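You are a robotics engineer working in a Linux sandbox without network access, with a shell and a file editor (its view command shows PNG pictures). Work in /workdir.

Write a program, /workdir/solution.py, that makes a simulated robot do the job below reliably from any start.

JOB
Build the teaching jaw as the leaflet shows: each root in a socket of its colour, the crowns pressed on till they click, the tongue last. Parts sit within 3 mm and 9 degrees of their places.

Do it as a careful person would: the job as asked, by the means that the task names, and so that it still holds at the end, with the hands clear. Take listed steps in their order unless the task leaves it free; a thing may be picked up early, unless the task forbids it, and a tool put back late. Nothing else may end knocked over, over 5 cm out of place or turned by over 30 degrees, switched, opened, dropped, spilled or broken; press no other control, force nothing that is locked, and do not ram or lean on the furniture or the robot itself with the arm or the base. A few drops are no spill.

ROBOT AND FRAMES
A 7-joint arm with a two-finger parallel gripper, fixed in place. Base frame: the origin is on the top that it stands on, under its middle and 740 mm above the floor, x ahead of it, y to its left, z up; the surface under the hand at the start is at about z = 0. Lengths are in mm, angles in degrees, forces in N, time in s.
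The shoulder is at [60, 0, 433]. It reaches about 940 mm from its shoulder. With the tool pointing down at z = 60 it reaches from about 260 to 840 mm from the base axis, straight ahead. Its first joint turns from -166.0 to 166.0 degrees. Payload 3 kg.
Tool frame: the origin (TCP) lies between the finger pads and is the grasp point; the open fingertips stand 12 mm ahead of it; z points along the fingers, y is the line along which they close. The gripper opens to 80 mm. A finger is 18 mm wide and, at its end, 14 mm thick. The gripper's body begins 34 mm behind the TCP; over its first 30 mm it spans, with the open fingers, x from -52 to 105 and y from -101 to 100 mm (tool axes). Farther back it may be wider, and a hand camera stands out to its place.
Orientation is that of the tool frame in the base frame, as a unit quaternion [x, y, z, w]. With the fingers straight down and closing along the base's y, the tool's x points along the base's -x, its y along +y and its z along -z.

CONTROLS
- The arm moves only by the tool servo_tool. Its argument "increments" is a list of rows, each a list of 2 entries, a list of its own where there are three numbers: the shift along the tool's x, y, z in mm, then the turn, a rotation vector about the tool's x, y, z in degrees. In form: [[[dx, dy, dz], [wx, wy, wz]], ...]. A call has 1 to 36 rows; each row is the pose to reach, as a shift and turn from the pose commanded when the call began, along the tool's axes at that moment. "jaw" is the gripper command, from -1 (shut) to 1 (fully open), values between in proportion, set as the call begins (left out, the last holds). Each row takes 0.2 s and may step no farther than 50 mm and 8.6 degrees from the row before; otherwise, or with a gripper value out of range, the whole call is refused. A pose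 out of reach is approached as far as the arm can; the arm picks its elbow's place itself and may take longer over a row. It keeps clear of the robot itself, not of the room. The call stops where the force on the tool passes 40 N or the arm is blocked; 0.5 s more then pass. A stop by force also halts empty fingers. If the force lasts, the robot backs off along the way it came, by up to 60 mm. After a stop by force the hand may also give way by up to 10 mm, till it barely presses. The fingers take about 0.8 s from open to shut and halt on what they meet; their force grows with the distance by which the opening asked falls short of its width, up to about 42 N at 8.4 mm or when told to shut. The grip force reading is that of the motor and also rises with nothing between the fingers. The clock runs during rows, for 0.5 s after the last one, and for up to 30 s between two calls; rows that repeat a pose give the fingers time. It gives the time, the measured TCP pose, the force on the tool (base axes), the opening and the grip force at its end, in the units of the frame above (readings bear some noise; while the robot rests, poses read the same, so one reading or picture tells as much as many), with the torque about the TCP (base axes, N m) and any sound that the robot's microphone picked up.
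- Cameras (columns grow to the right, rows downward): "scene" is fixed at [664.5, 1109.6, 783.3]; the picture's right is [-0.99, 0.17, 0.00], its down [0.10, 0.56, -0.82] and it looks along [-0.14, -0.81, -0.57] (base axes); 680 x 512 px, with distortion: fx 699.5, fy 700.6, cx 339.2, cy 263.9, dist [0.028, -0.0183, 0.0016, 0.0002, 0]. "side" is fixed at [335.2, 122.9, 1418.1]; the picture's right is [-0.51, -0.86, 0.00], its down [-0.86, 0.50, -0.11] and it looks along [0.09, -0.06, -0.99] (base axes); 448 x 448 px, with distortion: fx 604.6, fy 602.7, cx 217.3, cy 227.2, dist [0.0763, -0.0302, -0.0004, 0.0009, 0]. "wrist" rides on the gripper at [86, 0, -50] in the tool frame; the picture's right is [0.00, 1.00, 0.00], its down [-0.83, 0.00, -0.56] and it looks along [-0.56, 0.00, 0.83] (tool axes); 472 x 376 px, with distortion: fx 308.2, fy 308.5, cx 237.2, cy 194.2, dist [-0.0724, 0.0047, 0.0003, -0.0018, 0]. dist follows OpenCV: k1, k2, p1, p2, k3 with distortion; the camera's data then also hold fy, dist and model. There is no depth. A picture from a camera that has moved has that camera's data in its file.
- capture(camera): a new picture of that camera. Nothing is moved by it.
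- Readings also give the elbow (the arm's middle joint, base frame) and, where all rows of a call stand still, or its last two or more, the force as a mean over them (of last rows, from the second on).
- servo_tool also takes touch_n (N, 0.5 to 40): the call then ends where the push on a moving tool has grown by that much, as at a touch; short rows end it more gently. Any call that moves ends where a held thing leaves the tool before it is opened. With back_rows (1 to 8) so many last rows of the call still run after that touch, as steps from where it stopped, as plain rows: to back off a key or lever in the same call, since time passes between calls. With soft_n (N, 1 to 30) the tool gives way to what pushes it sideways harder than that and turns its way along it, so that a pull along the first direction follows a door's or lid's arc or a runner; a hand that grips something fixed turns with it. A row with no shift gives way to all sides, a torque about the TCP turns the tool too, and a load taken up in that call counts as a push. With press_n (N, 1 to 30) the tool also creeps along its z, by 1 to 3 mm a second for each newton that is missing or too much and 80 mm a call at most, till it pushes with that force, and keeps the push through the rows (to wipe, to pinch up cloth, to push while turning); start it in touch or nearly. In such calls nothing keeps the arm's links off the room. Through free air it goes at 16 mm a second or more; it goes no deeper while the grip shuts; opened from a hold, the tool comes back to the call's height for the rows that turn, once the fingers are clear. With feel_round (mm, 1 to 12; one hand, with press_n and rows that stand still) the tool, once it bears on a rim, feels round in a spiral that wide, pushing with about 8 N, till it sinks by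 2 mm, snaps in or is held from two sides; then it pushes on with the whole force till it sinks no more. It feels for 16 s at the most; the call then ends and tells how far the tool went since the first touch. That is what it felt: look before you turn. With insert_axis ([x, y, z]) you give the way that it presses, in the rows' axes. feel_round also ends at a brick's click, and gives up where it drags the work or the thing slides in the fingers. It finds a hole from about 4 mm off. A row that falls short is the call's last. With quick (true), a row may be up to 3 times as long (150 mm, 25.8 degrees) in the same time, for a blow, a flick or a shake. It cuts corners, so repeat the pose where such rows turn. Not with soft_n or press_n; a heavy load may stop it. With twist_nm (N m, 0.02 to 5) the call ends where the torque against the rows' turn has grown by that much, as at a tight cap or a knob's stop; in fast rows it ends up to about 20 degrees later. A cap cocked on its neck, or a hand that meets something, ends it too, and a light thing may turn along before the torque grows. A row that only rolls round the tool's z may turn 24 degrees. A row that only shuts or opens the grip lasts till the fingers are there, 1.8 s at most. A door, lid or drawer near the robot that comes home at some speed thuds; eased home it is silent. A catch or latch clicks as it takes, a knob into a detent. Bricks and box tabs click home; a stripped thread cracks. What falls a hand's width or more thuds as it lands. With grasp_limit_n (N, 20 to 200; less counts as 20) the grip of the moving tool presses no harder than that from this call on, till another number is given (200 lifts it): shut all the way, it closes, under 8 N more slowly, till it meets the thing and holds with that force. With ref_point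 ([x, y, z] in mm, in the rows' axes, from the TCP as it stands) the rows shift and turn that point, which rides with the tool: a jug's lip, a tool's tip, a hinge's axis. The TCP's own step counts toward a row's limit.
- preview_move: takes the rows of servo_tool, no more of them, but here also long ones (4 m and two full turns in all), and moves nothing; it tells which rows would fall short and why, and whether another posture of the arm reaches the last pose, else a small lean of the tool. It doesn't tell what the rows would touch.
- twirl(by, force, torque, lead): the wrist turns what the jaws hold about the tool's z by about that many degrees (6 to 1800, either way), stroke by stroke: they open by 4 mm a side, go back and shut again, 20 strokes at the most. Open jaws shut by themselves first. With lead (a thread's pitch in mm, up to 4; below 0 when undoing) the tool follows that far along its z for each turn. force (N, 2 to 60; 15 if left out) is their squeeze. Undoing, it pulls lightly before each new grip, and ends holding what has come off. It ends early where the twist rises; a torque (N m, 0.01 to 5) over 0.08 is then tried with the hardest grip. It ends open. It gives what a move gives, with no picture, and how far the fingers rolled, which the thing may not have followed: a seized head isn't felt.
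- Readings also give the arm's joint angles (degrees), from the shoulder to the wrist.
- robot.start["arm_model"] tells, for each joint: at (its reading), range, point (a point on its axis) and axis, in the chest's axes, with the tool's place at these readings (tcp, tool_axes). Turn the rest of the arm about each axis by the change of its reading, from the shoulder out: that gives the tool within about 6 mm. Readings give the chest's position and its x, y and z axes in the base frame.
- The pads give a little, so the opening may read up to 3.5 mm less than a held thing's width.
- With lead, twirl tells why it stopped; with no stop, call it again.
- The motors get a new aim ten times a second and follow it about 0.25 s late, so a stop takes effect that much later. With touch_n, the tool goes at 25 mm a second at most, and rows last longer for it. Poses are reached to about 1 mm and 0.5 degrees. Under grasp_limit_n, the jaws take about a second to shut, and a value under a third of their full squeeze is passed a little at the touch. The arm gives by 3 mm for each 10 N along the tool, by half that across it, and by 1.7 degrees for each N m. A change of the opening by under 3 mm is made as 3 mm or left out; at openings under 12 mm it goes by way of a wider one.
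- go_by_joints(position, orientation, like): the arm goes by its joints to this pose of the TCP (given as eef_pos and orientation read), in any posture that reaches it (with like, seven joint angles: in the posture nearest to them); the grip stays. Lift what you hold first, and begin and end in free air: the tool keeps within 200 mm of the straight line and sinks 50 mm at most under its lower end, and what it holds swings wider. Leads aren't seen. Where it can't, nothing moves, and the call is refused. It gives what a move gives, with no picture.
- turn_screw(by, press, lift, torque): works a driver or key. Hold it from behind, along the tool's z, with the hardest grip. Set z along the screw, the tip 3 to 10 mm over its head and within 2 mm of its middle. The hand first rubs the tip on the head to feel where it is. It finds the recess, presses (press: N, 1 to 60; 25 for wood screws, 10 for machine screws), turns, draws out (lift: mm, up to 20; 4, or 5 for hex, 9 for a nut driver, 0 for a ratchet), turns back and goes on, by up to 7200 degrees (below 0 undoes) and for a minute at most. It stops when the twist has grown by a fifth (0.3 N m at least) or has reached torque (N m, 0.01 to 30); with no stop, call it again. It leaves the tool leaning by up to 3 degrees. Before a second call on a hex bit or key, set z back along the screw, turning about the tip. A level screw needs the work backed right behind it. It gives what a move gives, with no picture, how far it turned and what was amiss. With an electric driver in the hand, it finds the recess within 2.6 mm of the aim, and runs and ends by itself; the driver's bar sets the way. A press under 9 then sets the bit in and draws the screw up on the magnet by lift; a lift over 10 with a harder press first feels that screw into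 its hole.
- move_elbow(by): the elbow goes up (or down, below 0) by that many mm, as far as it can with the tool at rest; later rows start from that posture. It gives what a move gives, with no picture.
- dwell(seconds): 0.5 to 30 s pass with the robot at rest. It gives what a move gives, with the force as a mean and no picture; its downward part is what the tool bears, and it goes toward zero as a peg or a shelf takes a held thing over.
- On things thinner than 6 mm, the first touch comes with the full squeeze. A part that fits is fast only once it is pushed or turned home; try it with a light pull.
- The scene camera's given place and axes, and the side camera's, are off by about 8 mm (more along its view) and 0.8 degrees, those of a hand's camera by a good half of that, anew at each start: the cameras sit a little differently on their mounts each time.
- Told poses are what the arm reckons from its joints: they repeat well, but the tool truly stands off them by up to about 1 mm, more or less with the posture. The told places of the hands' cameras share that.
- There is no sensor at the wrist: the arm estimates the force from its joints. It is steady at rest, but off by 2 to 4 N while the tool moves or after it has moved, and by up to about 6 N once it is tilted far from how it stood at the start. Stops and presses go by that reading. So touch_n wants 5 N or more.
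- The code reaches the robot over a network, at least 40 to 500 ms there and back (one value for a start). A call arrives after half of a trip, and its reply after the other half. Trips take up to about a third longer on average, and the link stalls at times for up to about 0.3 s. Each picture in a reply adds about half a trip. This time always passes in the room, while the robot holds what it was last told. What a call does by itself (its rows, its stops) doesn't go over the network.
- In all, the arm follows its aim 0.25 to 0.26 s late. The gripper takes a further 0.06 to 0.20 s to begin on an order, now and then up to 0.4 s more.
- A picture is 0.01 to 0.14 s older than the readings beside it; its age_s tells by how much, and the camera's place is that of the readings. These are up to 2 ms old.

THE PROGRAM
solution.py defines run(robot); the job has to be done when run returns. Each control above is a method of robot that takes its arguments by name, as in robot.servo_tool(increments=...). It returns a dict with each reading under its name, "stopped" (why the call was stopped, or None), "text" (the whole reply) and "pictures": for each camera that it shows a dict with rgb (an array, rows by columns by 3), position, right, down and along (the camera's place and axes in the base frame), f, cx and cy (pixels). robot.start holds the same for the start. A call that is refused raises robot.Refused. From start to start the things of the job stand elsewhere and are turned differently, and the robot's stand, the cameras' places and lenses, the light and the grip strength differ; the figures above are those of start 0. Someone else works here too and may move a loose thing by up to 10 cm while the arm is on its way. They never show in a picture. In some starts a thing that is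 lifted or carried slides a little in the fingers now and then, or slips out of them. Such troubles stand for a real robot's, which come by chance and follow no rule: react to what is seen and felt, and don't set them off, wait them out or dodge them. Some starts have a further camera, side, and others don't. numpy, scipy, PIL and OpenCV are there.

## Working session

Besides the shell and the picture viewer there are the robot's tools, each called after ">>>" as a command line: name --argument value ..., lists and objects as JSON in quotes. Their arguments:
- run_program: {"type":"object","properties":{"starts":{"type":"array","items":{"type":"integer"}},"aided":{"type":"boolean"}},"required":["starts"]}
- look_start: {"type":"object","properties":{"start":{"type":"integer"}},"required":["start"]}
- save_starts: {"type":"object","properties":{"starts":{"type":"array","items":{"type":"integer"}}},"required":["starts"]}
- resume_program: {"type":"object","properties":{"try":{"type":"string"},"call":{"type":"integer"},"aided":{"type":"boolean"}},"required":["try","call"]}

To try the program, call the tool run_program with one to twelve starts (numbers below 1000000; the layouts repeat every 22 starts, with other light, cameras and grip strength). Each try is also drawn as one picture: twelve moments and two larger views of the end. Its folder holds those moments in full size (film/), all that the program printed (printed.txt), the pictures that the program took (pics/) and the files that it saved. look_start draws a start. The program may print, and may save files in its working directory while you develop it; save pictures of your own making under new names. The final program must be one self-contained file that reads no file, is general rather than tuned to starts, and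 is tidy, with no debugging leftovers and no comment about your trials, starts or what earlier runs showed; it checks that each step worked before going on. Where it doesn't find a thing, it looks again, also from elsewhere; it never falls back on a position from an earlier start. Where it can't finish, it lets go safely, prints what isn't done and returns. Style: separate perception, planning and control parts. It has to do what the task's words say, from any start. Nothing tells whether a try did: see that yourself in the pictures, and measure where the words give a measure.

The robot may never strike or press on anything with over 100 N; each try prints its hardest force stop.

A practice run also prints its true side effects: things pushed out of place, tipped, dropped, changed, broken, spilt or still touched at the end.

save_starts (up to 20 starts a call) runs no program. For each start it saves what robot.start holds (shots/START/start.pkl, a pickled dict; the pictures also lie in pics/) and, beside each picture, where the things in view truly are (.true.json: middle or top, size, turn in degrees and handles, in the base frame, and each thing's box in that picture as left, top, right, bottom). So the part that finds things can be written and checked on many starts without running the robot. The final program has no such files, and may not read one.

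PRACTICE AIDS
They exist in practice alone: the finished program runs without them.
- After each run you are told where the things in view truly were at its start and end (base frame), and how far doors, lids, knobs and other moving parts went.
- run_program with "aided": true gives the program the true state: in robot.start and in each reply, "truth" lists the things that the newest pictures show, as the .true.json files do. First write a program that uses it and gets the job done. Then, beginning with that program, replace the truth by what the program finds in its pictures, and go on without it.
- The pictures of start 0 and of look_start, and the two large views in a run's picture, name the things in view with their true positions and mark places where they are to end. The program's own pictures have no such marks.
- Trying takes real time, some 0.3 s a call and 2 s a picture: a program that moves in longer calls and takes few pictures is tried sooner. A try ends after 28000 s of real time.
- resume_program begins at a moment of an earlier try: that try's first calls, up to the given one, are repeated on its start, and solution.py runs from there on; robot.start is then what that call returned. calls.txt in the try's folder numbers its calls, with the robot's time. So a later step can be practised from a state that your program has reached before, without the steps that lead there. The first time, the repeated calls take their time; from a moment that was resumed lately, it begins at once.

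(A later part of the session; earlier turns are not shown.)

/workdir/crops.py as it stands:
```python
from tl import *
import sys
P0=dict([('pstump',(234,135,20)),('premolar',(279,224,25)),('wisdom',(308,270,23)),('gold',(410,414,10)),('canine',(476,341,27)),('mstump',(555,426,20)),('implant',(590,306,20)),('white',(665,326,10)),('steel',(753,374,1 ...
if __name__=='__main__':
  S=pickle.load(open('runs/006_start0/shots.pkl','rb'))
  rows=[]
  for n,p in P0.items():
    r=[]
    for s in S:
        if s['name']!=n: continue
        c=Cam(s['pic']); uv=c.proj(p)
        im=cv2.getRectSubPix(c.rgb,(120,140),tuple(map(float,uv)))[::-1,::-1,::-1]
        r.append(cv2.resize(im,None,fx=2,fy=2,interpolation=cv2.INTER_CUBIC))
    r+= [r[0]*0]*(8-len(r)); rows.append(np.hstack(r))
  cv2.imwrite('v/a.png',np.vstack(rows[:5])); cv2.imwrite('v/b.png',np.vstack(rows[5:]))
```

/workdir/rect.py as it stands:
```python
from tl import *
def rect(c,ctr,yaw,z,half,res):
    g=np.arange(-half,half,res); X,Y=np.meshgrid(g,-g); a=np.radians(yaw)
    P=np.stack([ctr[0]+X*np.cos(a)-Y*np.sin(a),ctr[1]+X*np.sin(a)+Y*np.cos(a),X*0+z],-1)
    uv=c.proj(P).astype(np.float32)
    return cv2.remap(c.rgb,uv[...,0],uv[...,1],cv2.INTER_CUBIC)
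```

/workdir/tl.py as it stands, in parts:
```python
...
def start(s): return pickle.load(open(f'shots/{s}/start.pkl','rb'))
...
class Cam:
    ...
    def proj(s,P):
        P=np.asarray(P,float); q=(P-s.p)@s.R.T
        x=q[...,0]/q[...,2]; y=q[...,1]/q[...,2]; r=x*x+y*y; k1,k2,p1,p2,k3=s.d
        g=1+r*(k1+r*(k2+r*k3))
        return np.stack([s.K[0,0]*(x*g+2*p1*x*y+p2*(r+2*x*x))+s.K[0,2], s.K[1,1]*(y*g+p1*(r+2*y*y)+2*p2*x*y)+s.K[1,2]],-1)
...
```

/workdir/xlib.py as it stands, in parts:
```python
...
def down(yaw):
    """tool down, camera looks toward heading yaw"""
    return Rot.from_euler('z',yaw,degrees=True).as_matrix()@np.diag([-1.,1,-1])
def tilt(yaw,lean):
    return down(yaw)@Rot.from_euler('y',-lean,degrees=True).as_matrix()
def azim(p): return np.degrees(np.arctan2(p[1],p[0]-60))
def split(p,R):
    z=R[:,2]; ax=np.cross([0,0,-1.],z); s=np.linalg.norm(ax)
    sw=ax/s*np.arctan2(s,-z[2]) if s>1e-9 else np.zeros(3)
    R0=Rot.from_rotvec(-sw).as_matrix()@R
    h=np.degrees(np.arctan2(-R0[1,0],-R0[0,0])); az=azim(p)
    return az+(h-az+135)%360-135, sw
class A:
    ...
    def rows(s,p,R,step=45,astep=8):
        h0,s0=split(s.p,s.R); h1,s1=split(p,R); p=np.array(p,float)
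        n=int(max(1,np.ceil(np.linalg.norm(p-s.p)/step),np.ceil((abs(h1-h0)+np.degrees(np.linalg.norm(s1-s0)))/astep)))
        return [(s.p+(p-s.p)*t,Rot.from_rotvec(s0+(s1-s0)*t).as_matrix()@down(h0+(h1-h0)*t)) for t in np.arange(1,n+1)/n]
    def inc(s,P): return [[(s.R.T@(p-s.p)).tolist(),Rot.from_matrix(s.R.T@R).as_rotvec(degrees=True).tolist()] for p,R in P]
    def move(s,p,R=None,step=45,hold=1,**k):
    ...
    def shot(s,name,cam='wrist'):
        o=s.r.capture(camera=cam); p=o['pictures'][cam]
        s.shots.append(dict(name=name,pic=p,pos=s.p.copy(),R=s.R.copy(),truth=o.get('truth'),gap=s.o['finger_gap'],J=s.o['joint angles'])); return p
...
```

View /workdir/v/a.png

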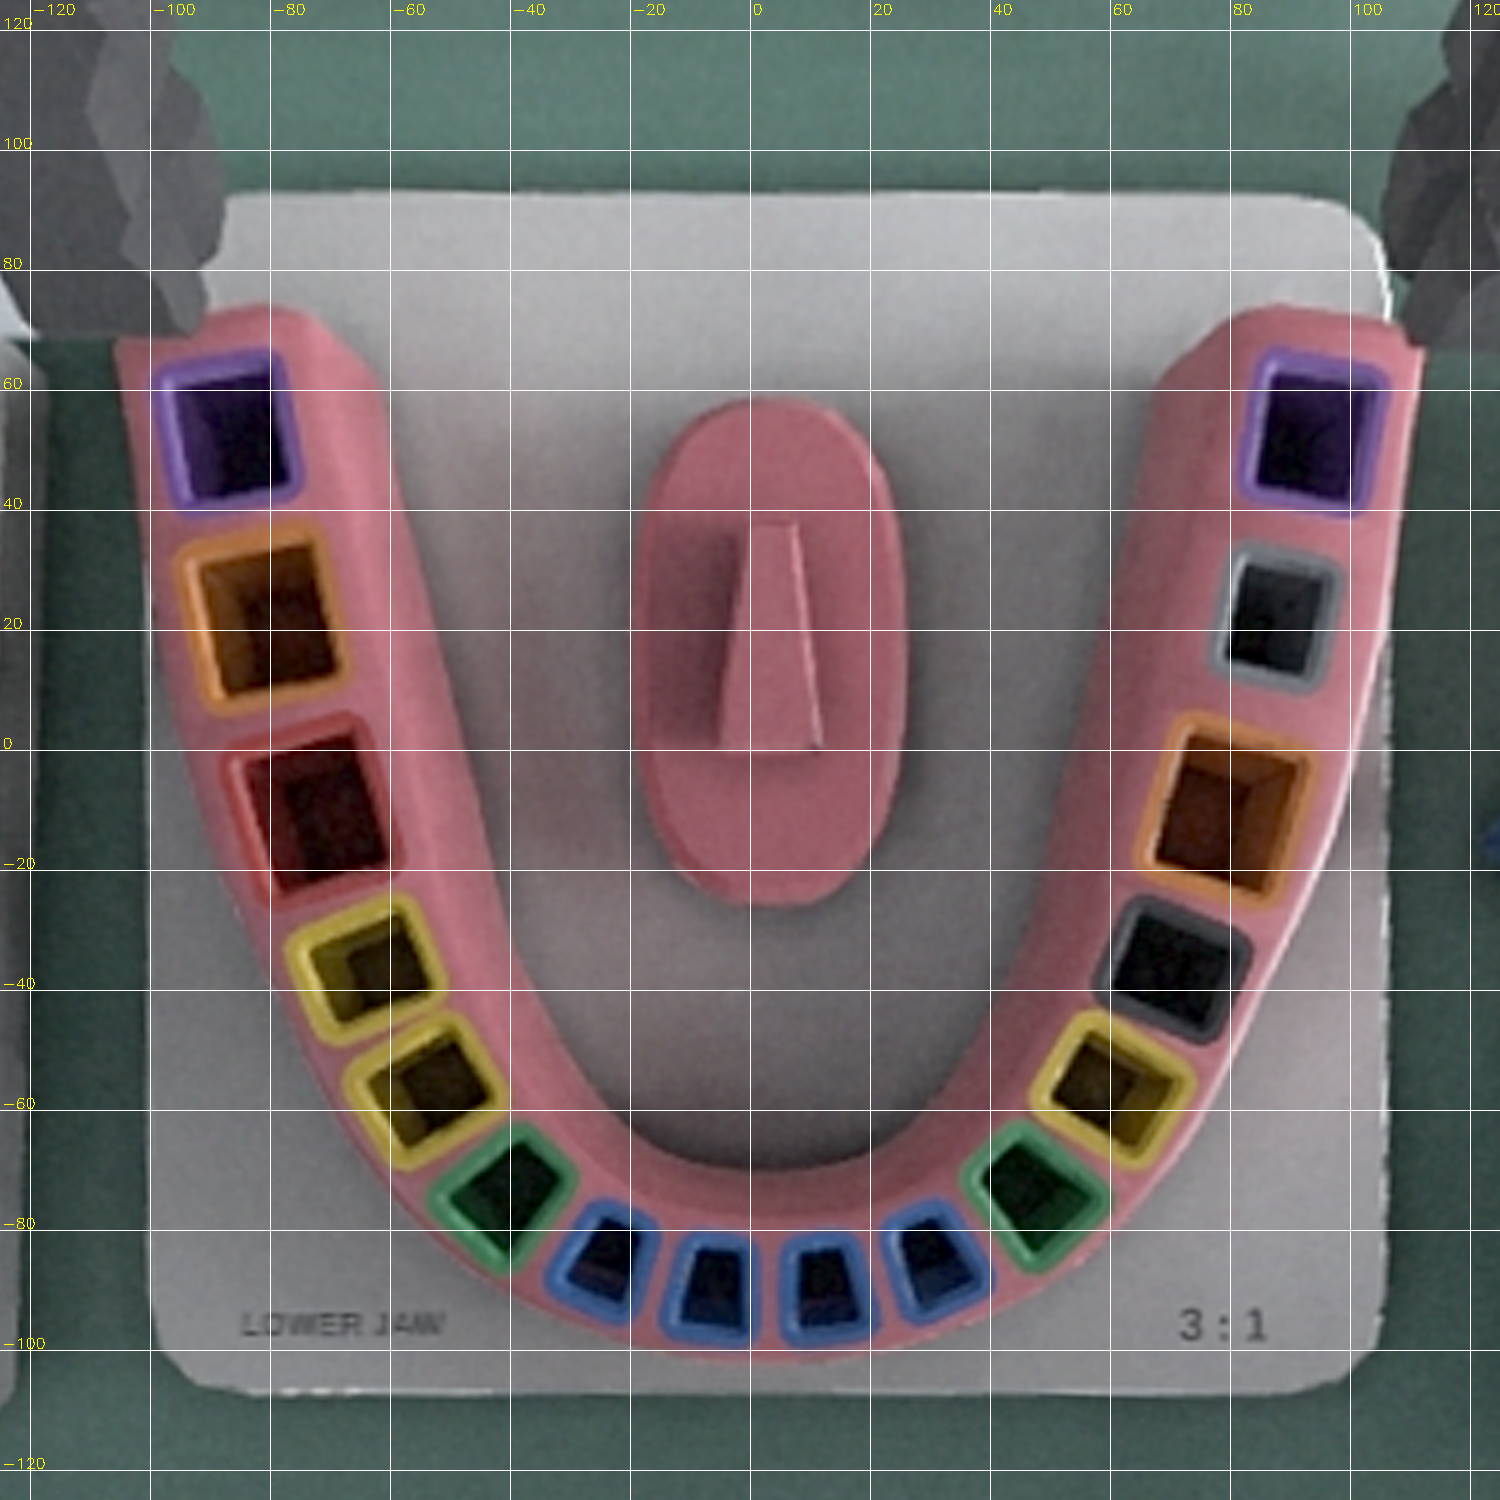

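```bash
cd /workdir; cat > fitjaw.py <<'E'
from rect import *
from scipy.optimize import least_squares
from scipy.ndimage import gaussian_filter1d
import copy
S=[s for s in pickle.load(open('runs/006_start0/shots.pkl','rb')) if s['name']=='jaw']+pickle.load(open('runs/003_start0/shots.pkl','rb'))[-2:]
cams=[Cam(s['pic']) for s in S]
def corr(c,d):
    c=copy.copy(c); c.p=c.p+d[:3]@c.R; c.R=Rot.from_rotvec(d[3:6],degrees=True).as_matrix().T@c.R; return c
half=[(9.6,-90.3,5,15.5,19,6),(27.3,-85.5,24,15.5,19,6),(44,-74.5,42,19,21,8),(57,-56.5,60,21,22.5,2),(67,-36.5,68,21,22.5,2),(76,-10,76,29,26,0),(84,22,79,29,26,0),(90.5,53,81,26,22,0)]
SK=np.array([(-x,y,-a,w,d,t) for x,y,a,w,d,t in half[::-1]]+half,float); SK[14,3:5]=23,19.5
def outline(SK,n=7):
    P=[];N=[]
    for x,y,a,w,d,t in SK:
        tt=np.tan(np.radians(t))*d/2
        C=np.array([(-w/2-tt,-d/2),(w/2+tt,-d/2),(w/2-tt,d/2),(-w/2+tt,d/2)])
        R=Rot.from_euler('z',a,degrees=True).as_matrix()[:2,:2]
        for i in range(4):
            e=C[(i+1)%4]-C[i]; L=np.hypot(*e); e=e/L
            s=np.linspace(3.6,L-3.6,n)
            P.append((C[i]+s[:,None]*e)@R.T+(x,y)); N.append(np.tile(np.array([e[1],-e[0]])@R.T,(n,1)))
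    return np.vstack(P),np.vstack(N)
def world(P,N,pose,zs,c):
    R=Rot.from_euler('z',pose[2],degrees=True).as_matrix()[:2,:2]
    P=P@R.T+pose[:2]; N=N@R.T
    near=((c.p[:2]-P)*N).sum(1)>0
    return np.c_[P,np.where(near,zs[0],zs[1])],np.c_[N,N[:,0]*0]
def measure(c,P,N,rng):
    t=np.arange(-rng,rng+.01,.15); Q=P[:,None]+t[None,:,None]*N[:,None]
    uv=c.proj(Q).astype(np.float32)
    im=cv2.remap(c.rgb.astype(np.float32),uv[...,0],uv[...,1],cv2.INTER_LINEAR)+8
    ch=im/im.sum(-1,keepdims=True)
    pink=np.array([0.47,0.25,0.28])
    D=np.linalg.norm(ch-pink,axis=-1)
    g=-gaussian_filter1d(D,3,axis=1,order=1,mode='nearest')
    k=g.argmax(1); i=np.arange(len(k))
    ok=(k>1)&(k<len(t)-2)&(g[i,k]>0.002)&(uv[i,k,1]<270)&(uv[i,k,1]>2)&(uv[i,k,0]>2)&(uv[i,k,0]<469)
    return uv[i,k].astype(float),ok
if __name__=='__main__':
  he=np.zeros(6); pose=np.array([424-3.3*.69,60-3.3*.72,-134.]); zs=np.array([42.,43])
  pv=np.zeros((len(cams),3))
  for it in range(9):
    P,N=outline(SK); M=[]
    for c0,v in zip(cams,pv):
        c=corr(c0,he); c.p=c.p+v; M.append(measure(c,*world(P,N,pose,zs,c),[5,4,3,2.4,2,1.6,1.5,1.5,1.5][it]))
    free=it>=4
    def un(x): return x[:6],x[6:9],x[9:11],(x[11:11+96].reshape(16,6) if free else SK),(x[107:].reshape(-1,3) if free else pv)
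    def res(x):
        h,p,z,sk,v=un(x); P,N=outline(sk); r=[]
        for c0,(uv,ok),vv in zip(cams,M,v):
            c=corr(c0,h); c.p=c.p+vv; W,Nw=world(P,N,p,z,c)
            a=c.proj(W); e=c.proj(W+np.cross(Nw,[0,0,1]))-a; n=np.c_[e[:,1],-e[:,0]]; n/=np.linalg.norm(n,axis=1,keepdims=True)
            r.append((((uv-a)*n).sum(1))[ok])
        r.append((z-[42,43])*(0.05 if free else 10))
        if free: r+= [v.ravel()*3,[(sk[:,0].mean())*100,(sk[:,1].mean()-SK[:,1].mean())*100,(sk[:8,1].mean()-sk[8:,1].mean())*100]]
        return np.concatenate(r)
    x0=np.r_[he,pose,zs]
    if free: x0=np.r_[x0,SK.ravel(),pv.ravel()]
    o=least_squares(res,x0,loss='soft_l1',f_scale=.4,max_nfev=15)
    he,pose,zs,SK,pv=un(o.x)
    print(it,len(o.fun),np.median(abs(o.fun)).round(3),he.round(2),pose.round(2),zs.round(2))
  np.set_printoptions(suppress=True); print(SK.round(2)); print(pv.round(2))
  pickle.dump(dict(he=he,pose=pose,zs=zs,SK=SK,pv=pv),open('jawfit.pkl','wb'))
  ims=[]
  for c0,v in zip(cams,pv):
    c=corr(c0,he); c.p=c.p+v; ims.append(rect(c,pose[:2],pose[2],zs[1],115,1/6))
  im=np.median(ims,0)[:,:,::-1]; cv2.imwrite('v/a.png',(255*(im/255.)**0.7).astype(np.uint8)[200:])
E
time python3 fitjaw.py
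```

```text
0 4522 1.079 [ 2.68  5.44 -0.97  0.74 -0.12  0.18] [ 424.69   57.25 -134.15] [44.32 42.92]
1 4930 0.62 [ 3.41  5.19 -0.49  0.5  -0.05  0.14] [ 426.06   57.23 -134.17] [43.48 42.96]
2 4949 0.509 [ 3.79  4.76 -0.15  0.4  -0.13  0.42] [ 426.17   57.21 -134.46] [42.95 43.02]
3 4960 0.467 [ 4.13  4.54 -0.02  0.34 -0.2   0.56] [ 426.19   57.26 -134.59] [42.59 43.05]
4 4996 0.133 [ 3.96  4.59 -4.28  0.35 -0.15  0.55] [ 425.84   57.6  -134.54] [42.7  42.62]
5 4998 0.128 [ 4.04  4.52 -5.06  0.34 -0.16  0.57] [ 425.78   57.65 -134.55] [42.64 42.57]
6 4996 0.164 [ 4.03  4.55 -5.13  0.34 -0.16  0.57] [ 425.77   57.65 -134.55] [42.64 42.6 ]
7 4996 0.168 [ 4.04  4.56 -5.08  0.34 -0.16  0.57] [ 425.77   57.65 -134.56] [42.63 42.6 ]
8 4997 0.169 [ 4.04  4.56 -5.1   0.34 -0.16  0.58] [ 425.77   57.65 -134.56] [42.64 42.6 ]
[[-92.32  54.64 -80.24  26.63  23.32   0.61]
 [-86.05  23.2  -77.64  30.35  26.72   0.15]
 [-77.98  -9.68 -73.43  29.91  26.6    0.28]
 [-68.94 -36.24 -66.37  20.87  24.95   3.58]
 [-58.54 -57.47 -59.41  20.69  24.8    3.8 ]
 [-44.92 -75.13 -43.59  18.77  23.08   8.32]
 [-27.85 -86.37 -24.34  16.06  19.65   7.93]
 [ -9.52 -91.26  -7.64  16.03  19.67   7.47]
 [  9.48 -91.23   7.49  16.06  19.71   7.43]
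 [ 27.79 -86.26  23.86  16.07  19.75   7.06]
 [ 44.73 -74.97  43.57  18.75  23.19   7.18]
 [ 58.52 -57.18  58.57  20.98  24.96   1.98]
 [ 68.76 -36.65  67.3   19.37  22.65  -0.39]
 [ 78.07  -9.73  73.11  30.3   26.8   -1.11]
 [ 86.32  23.17  77.87  23.99  20.94  -1.67]
 [ 92.46  54.54  80.13  26.61  23.38  -1.15]]
[[-0.07 -0.08  0.1 ]
 [ 0.02  0.08  0.04]
 [ 0.07 -0.03 -0.24]
 [-0.16  0.11  0.08]
 [ 0.02  0.06  0.25]
 [ 0.27 -0.05  0.26]
 [ 0.01 -0.36  0.51]
 [ 0.22 -0.01 -0.09]
 [ 0.16  0.13 -0.34]
 [-0.16  0.09 -0.06]
 [-0.17  0.03 -0.12]
 [-0.08 -0.54 -0.13]]
real	0m20.076s
user	0m26.220s
sys	0m0.524s
```

View /workdir/v/a.png

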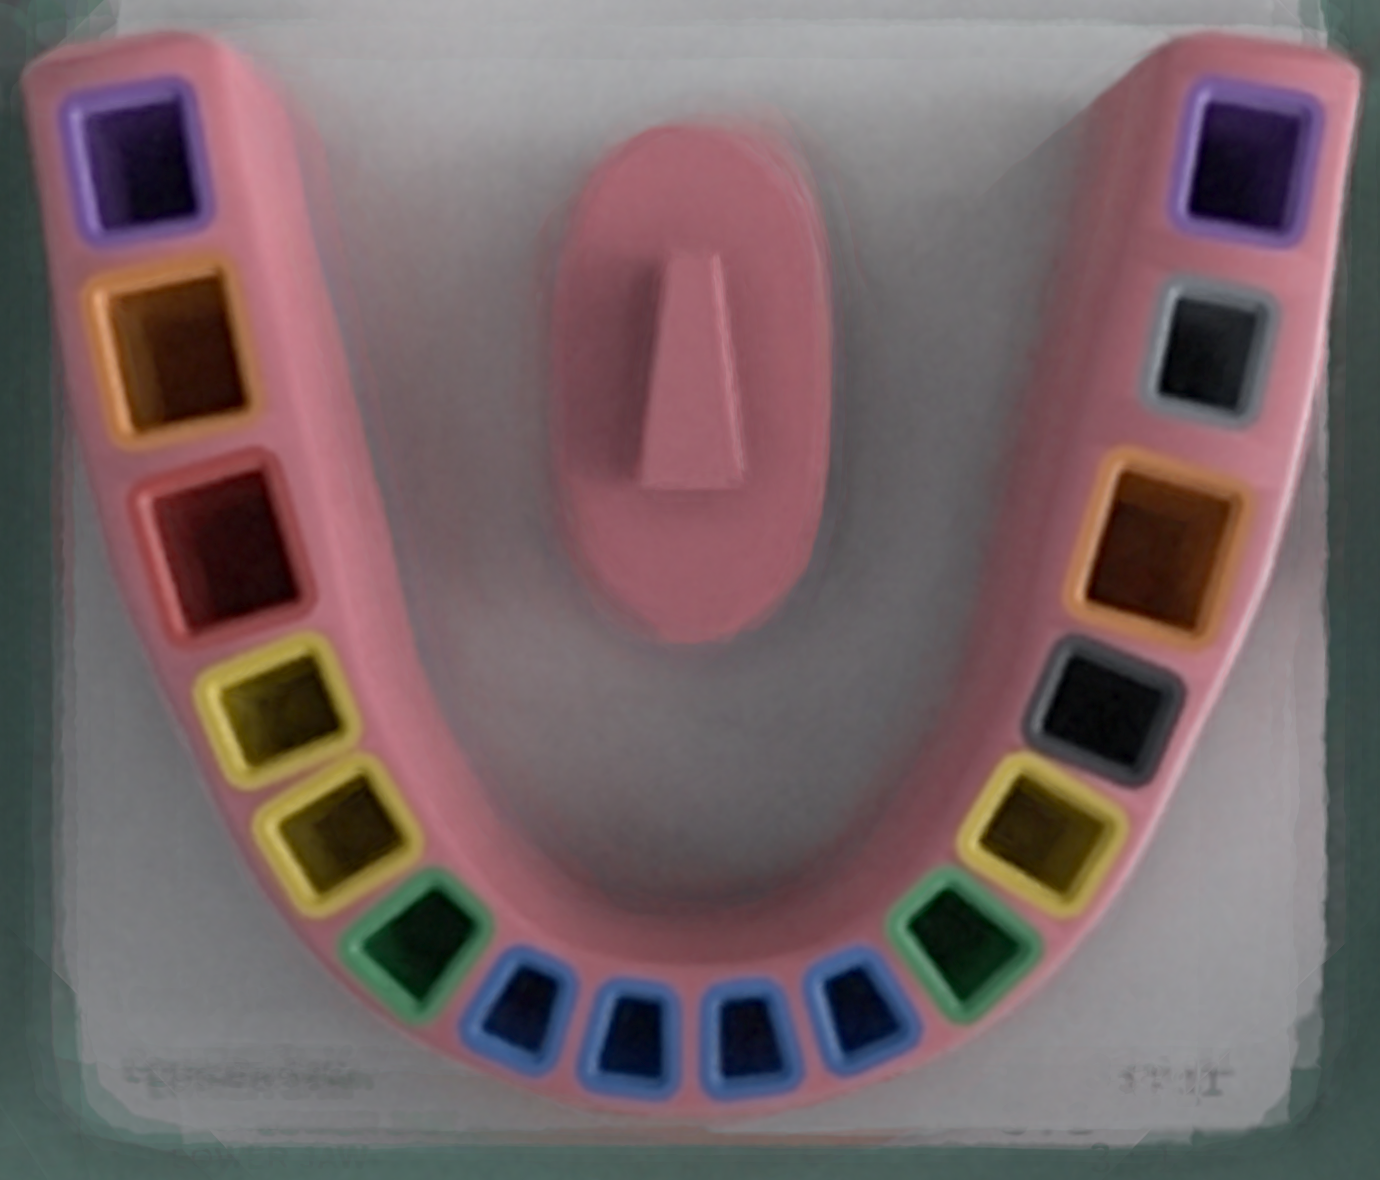

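```bash
cd /workdir
cat xlib.py > solution.py; cat >> solution.py <<'E'
def main(a):
    a.quiet=True
    others=np.array([t['centre'][:2] for t in a.r.start['truth'] if t['name']!='teaching jaw']+[(425,412),(682,320),(768,368),(790,55),(424,60),(370,110),(480,110),(370,0)])
    def prev(p,R):
        P=a.rows(p,R,100,25); o=a.r.preview_move(increments=a.inc(P)); return o
    o=prev([150,-140,60],down(-40)); print(o)
    o=prev([170,0,40],down(180)); print(o['text'])
    o=prev([900,100,40],down(0)); print(o['text'])
    o=prev([200,100,40],down(0)); print(o['text'])
    for name,p in [('pstump',(234,135,20)),('premolar',(279,224,25)),('wisdom',(308,270,23)),('gold',(425,412,10)),('canine',(476,341,27)),('mstump',(555,426,20)),('implant',(590,306,20)),('white',(682,320,10)),('steel',(768,368,10)),('premolar2',(663,98,25)),('molar',(398,-149,24)),('incisor2',(249,-204,25)),('incisor3',(360,-338,25))]:
        az=azim(p); n=0
        for d in (-100,-65,-30,0,30,65,100,140):
            h=az+d; u=np.array([np.cos(np.radians(h)),np.sin(np.radians(h))]); lean=42 if p[2]>15 else 38
            q=np.r_[np.array(p[:2])-u*18,84 if p[2]>15 else 72]
            rel=others-q[:2]; al=rel@u; sd=rel@[-u[1],u[0]]
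            if ((al>-140)&(al<-45)&(abs(sd)<75)).any(): continue
            B=[q[:2]-u*k+np.array([-u[1],u[0]])*m for k in (0,100,200,280) for m in (-105,0,105)]
            if any(b[0]<165 and -145<b[1]<235 for b in B): continue
            if any((b-[650,55])@[.73,-.685]>15 and -30<(b-[650,55])@[-.685,-.73]<450 for b in B): continue
            R=tilt(h,lean)
            o=prev(q+[0,0,90],R)
            if 'short' in o['text'] and 'no row' not in o['text'].lower(): print(name,d,o['text'][:150]); continue
            a.move(q+[0,0,90],R); a.move(q,R,hold=3); a.shot(name); a.move(q+[0,0,90],R); n+=1
        print(name,n)
        a.move([a.p[0],a.p[1],300 if name=='premolar2' else 220],down(split(a.p,a.R)[0]))
        if name=='premolar2': a.move([400,0,300],down(-40))
    a.move([250,-200,220],down(-40))
    for h in (-150,-100,-50,0,50,100):
        a.move([215,-195,150],down(h),hold=3); a.shot('tongue')
E
```

```text
(no output)
```

>>> run_program --starts '[0]' --aided true

```text
start 0: the program ran to its end; ended at 253 s after 161 calls; force stops 0; side effects: none; picture: runs/007_start0/film.png
truly, at the start (base frame, mm): teaching jaw middle [424.0, 60.0, 22.0], turned -134.0 degrees; model incisor middle [314.0, -40.0, 25.0], turned 94.0 degrees; model incisor middle [360.0, -338.0, 25.0], turned 36.0 degrees; model canine middle [476.0, 341.0, 27.0], turned -19.0 degrees; model premolar middle [663.0, 98.0, 25.0], turned -106.0 degrees; model premolar middle [279.0, 224.0, 25.0], turned 128.0 degrees; model molar stump middle [555.0, 426.0, 20.0], turned 6.0 degrees; model molar middle [398.0, -149.0, 24.0], turned 131.0 degrees; model wisdom tooth middle [308.0, 270.0, 23.0], turned -69.0 degrees; model incisor middle [249.0, -204.0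, 25.0], turned -38.0 degrees; model incisor middle [257.0, -112.0, 29.0], turned 135.0 degrees; model canine middle [332.0, -110.0, 31.0], turned -135.0 degrees; model premolar middle [770.0, 141.0, 25.0], turned -143.0 degrees; model premolar stump middle [234.0, 135.0, 20.0], turned -180.0 degrees; model molar middle [588.0, 139.0, 28.0], turned 43.0 degrees; model implant middle [590.0, 306.0, 20.0], turned 26.0 degrees
truly, at the end (base frame, mm): teaching jaw middle [424.0, 60.0, 22.0], turned -134.0 degrees; model incisor middle [314.0, -40.0, 25.0], turned 94.0 degrees; model incisor middle [360.0, -338.0, 25.0], turned 36.0 degrees; model canine middle [476.0, 341.0, 27.0], turned -19.0 degrees; model premolar middle [663.0, 98.0, 25.0], turned -106.0 degrees; model premolar middle [279.0, 224.0, 25.0], turned 128.0 degrees; model molar stump middle [555.0, 426.0, 20.0], turned 6.0 degrees; model molar middle [398.0, -149.0, 24.0], turned 131.0 degrees; model wisdom tooth middle [308.0, 270.0, 23.0], turned -69.0 degrees; model incisor middle [249.0, -204.0, 25.0], turned -38.0 degrees; model incisor middle [257.0, -112.0, 29.0], turned 135.0 degrees; model canine middle [332.0, -110.0, 31.0], turned -135.0 degrees; model premolar middle [770.0, 141.0, 25.0], turned -143.0 degrees; model premolar stump middle [234.0, 135.0, 20.0], turned -180.0 degrees; model molar middle [588.0, 139.0, 28.0], turned 43.0 degrees; model implant middle [590.0, 306.0, 20.0], turned 26.0 degrees
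p_z': [0.0, 39.0]}, {'name': 'model molar', 'centre': [588.0, 139.0, 28.0], 'size': [32.0, 30.0, 47.0], 'yaw': 43.0, 'tilt': 0, 'foot_top_z': [4.0, 51.0]}, {'name': 'model implant', 'centre': [590.0, 306.0, 20.0], 'size': [28.0, 26.0, 39.0], 'yaw': 26.0, 'tilt': 0, 'foot_top_z': [0.0, 39.0]}], 'pictures': {}}
would fall short: row 7, 8 (row 7: joint 4, 7 at its end (1 is at the shoulder); short by 33.0 mm and 15.0 degrees; no clear posture reaches the last pose from here; it does with the tool turned by [0.0, 30.0, 0.0] degrees about the base axes)
would fall short: row 5 (row 5: the arm is stretched; short by 64.0 mm and 0.0 degrees; no clear posture reaches the last pose from here)
would fall short: row 4 (row 4: the arm would meet the robot's body; short by 23.0 mm and 0.0 degrees; no clear posture reaches the last pose from here; it does with the tool turned by [0.0, 15.0, 0.0] degrees about the base axes)
pstump 0
premolar -100 would fall short: row 4 (row 4: the arm would meet the robot's body; short by 35.0 mm and 9.0 degrees; another posture of the arm reaches the last pos
premolar 140 would fall short: row 10 (row 10: joint 2, 7 at its end (1 is at the shoulder); short by 3.0 mm and 34.0 degrees; another posture of the arm reaches t
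premolar 0
wisdom -100 would fall short: row 4 (row 4: the arm would meet the robot's body; short by 23.0 mm and 5.0 degrees; another posture of the arm reaches the last pos
wisdom 3
gold -100 would fall short: row 10, 11, 12 (row 10: joint 7 at its end (1 is at the shoulder); short by 2.0 mm and 36.0 degrees; another posture of the arm reac
gold -65 would fall short: row 9, 10 (row 9: joint 7 at its end (1 is at the shoulder); short by 2.0 mm and 41.0 degrees; another posture of the arm reaches th
gold 3
canine 4
mstump 140 would fall short: row 10, 11, 12, 13 (row 10: joint 2, 7 at its end (1 is at the shoulder); short by 1.0 mm and 132.0 degrees; another posture of the 
mstump 1
implant 2
white 3
steel -100 would fall short: row 8, 9, 10 (row 8: the arm is stretched; short by 3.0 mm and 3.0 degrees; no clear posture reaches the last pose from here; it doe
steel 100 would fall short: row 3 (row 3: the arm is stretched; short by 6.0 mm and 13.0 degrees; no clear posture reaches the last pose from here; it does with
steel 140 would fall short: row 2, 3, 4, 5 (row 2: the arm is stretched; short by 2.0 mm and 6.0 degrees; no clear posture reaches the last pose from here)
steel 2
premolar2 1
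molar 0
incisor2 2
incisor3 2
```

```bash
cd /workdir; head -1 runs/007_start0/printed.txt | cut -c1-300; python3 -c "
from crops import *
from fitjaw import corr
he=pickle.load(open('jawfit.pkl','rb'))['he']
P0.update(gold=(425,412,10),white=(682,320,10),steel=(768,368,10),premolar2=(663,98,25),incisor2=(249,-204,25),incisor3=(360,-338,25))
S=pickle.load(open('runs/007_start0/shots.pkl','rb'))
r=[];t=[]
for s in S:
    c=corr(Cam(s['pic']),he)
    if s['name']=='tongue': t.append(c.rgb[::-1,::-1,::-1]); continue
    uv=c.proj(P0[s['name']])
    im=cv2.getRectSubPix(c.rgb,(116,160),tuple(map(float,uv)))[::-1,::-1,::-1]
    r.append(cv2.resize(im,None,fx=2,fy=2,interpolation=cv2.INTER_CUBIC))
r+=[r[0]*0]*(24-len(r))
cv2.imwrite('v/a.png',np.vstack([np.hstack(r[i:i+8]) for i in (0,8,16)]))
cv2.imwrite('v/b.png',np.vstack([np.hstack(t[i:i+3]) for i in (0,3)]))
"
```

```text
{'stopped': None, 'text': 'would fall short: row 3, 4, 5 (row 3: joint 4 at its end (1 is at the shoulder); short by 22.0 mm and 2.0 degrees; no clear posture reaches the last pose from here; it does with the tool turned by [19.0, 23.0, 0.0] degrees about the base axes)', 'would fall short': 'row 3,
```

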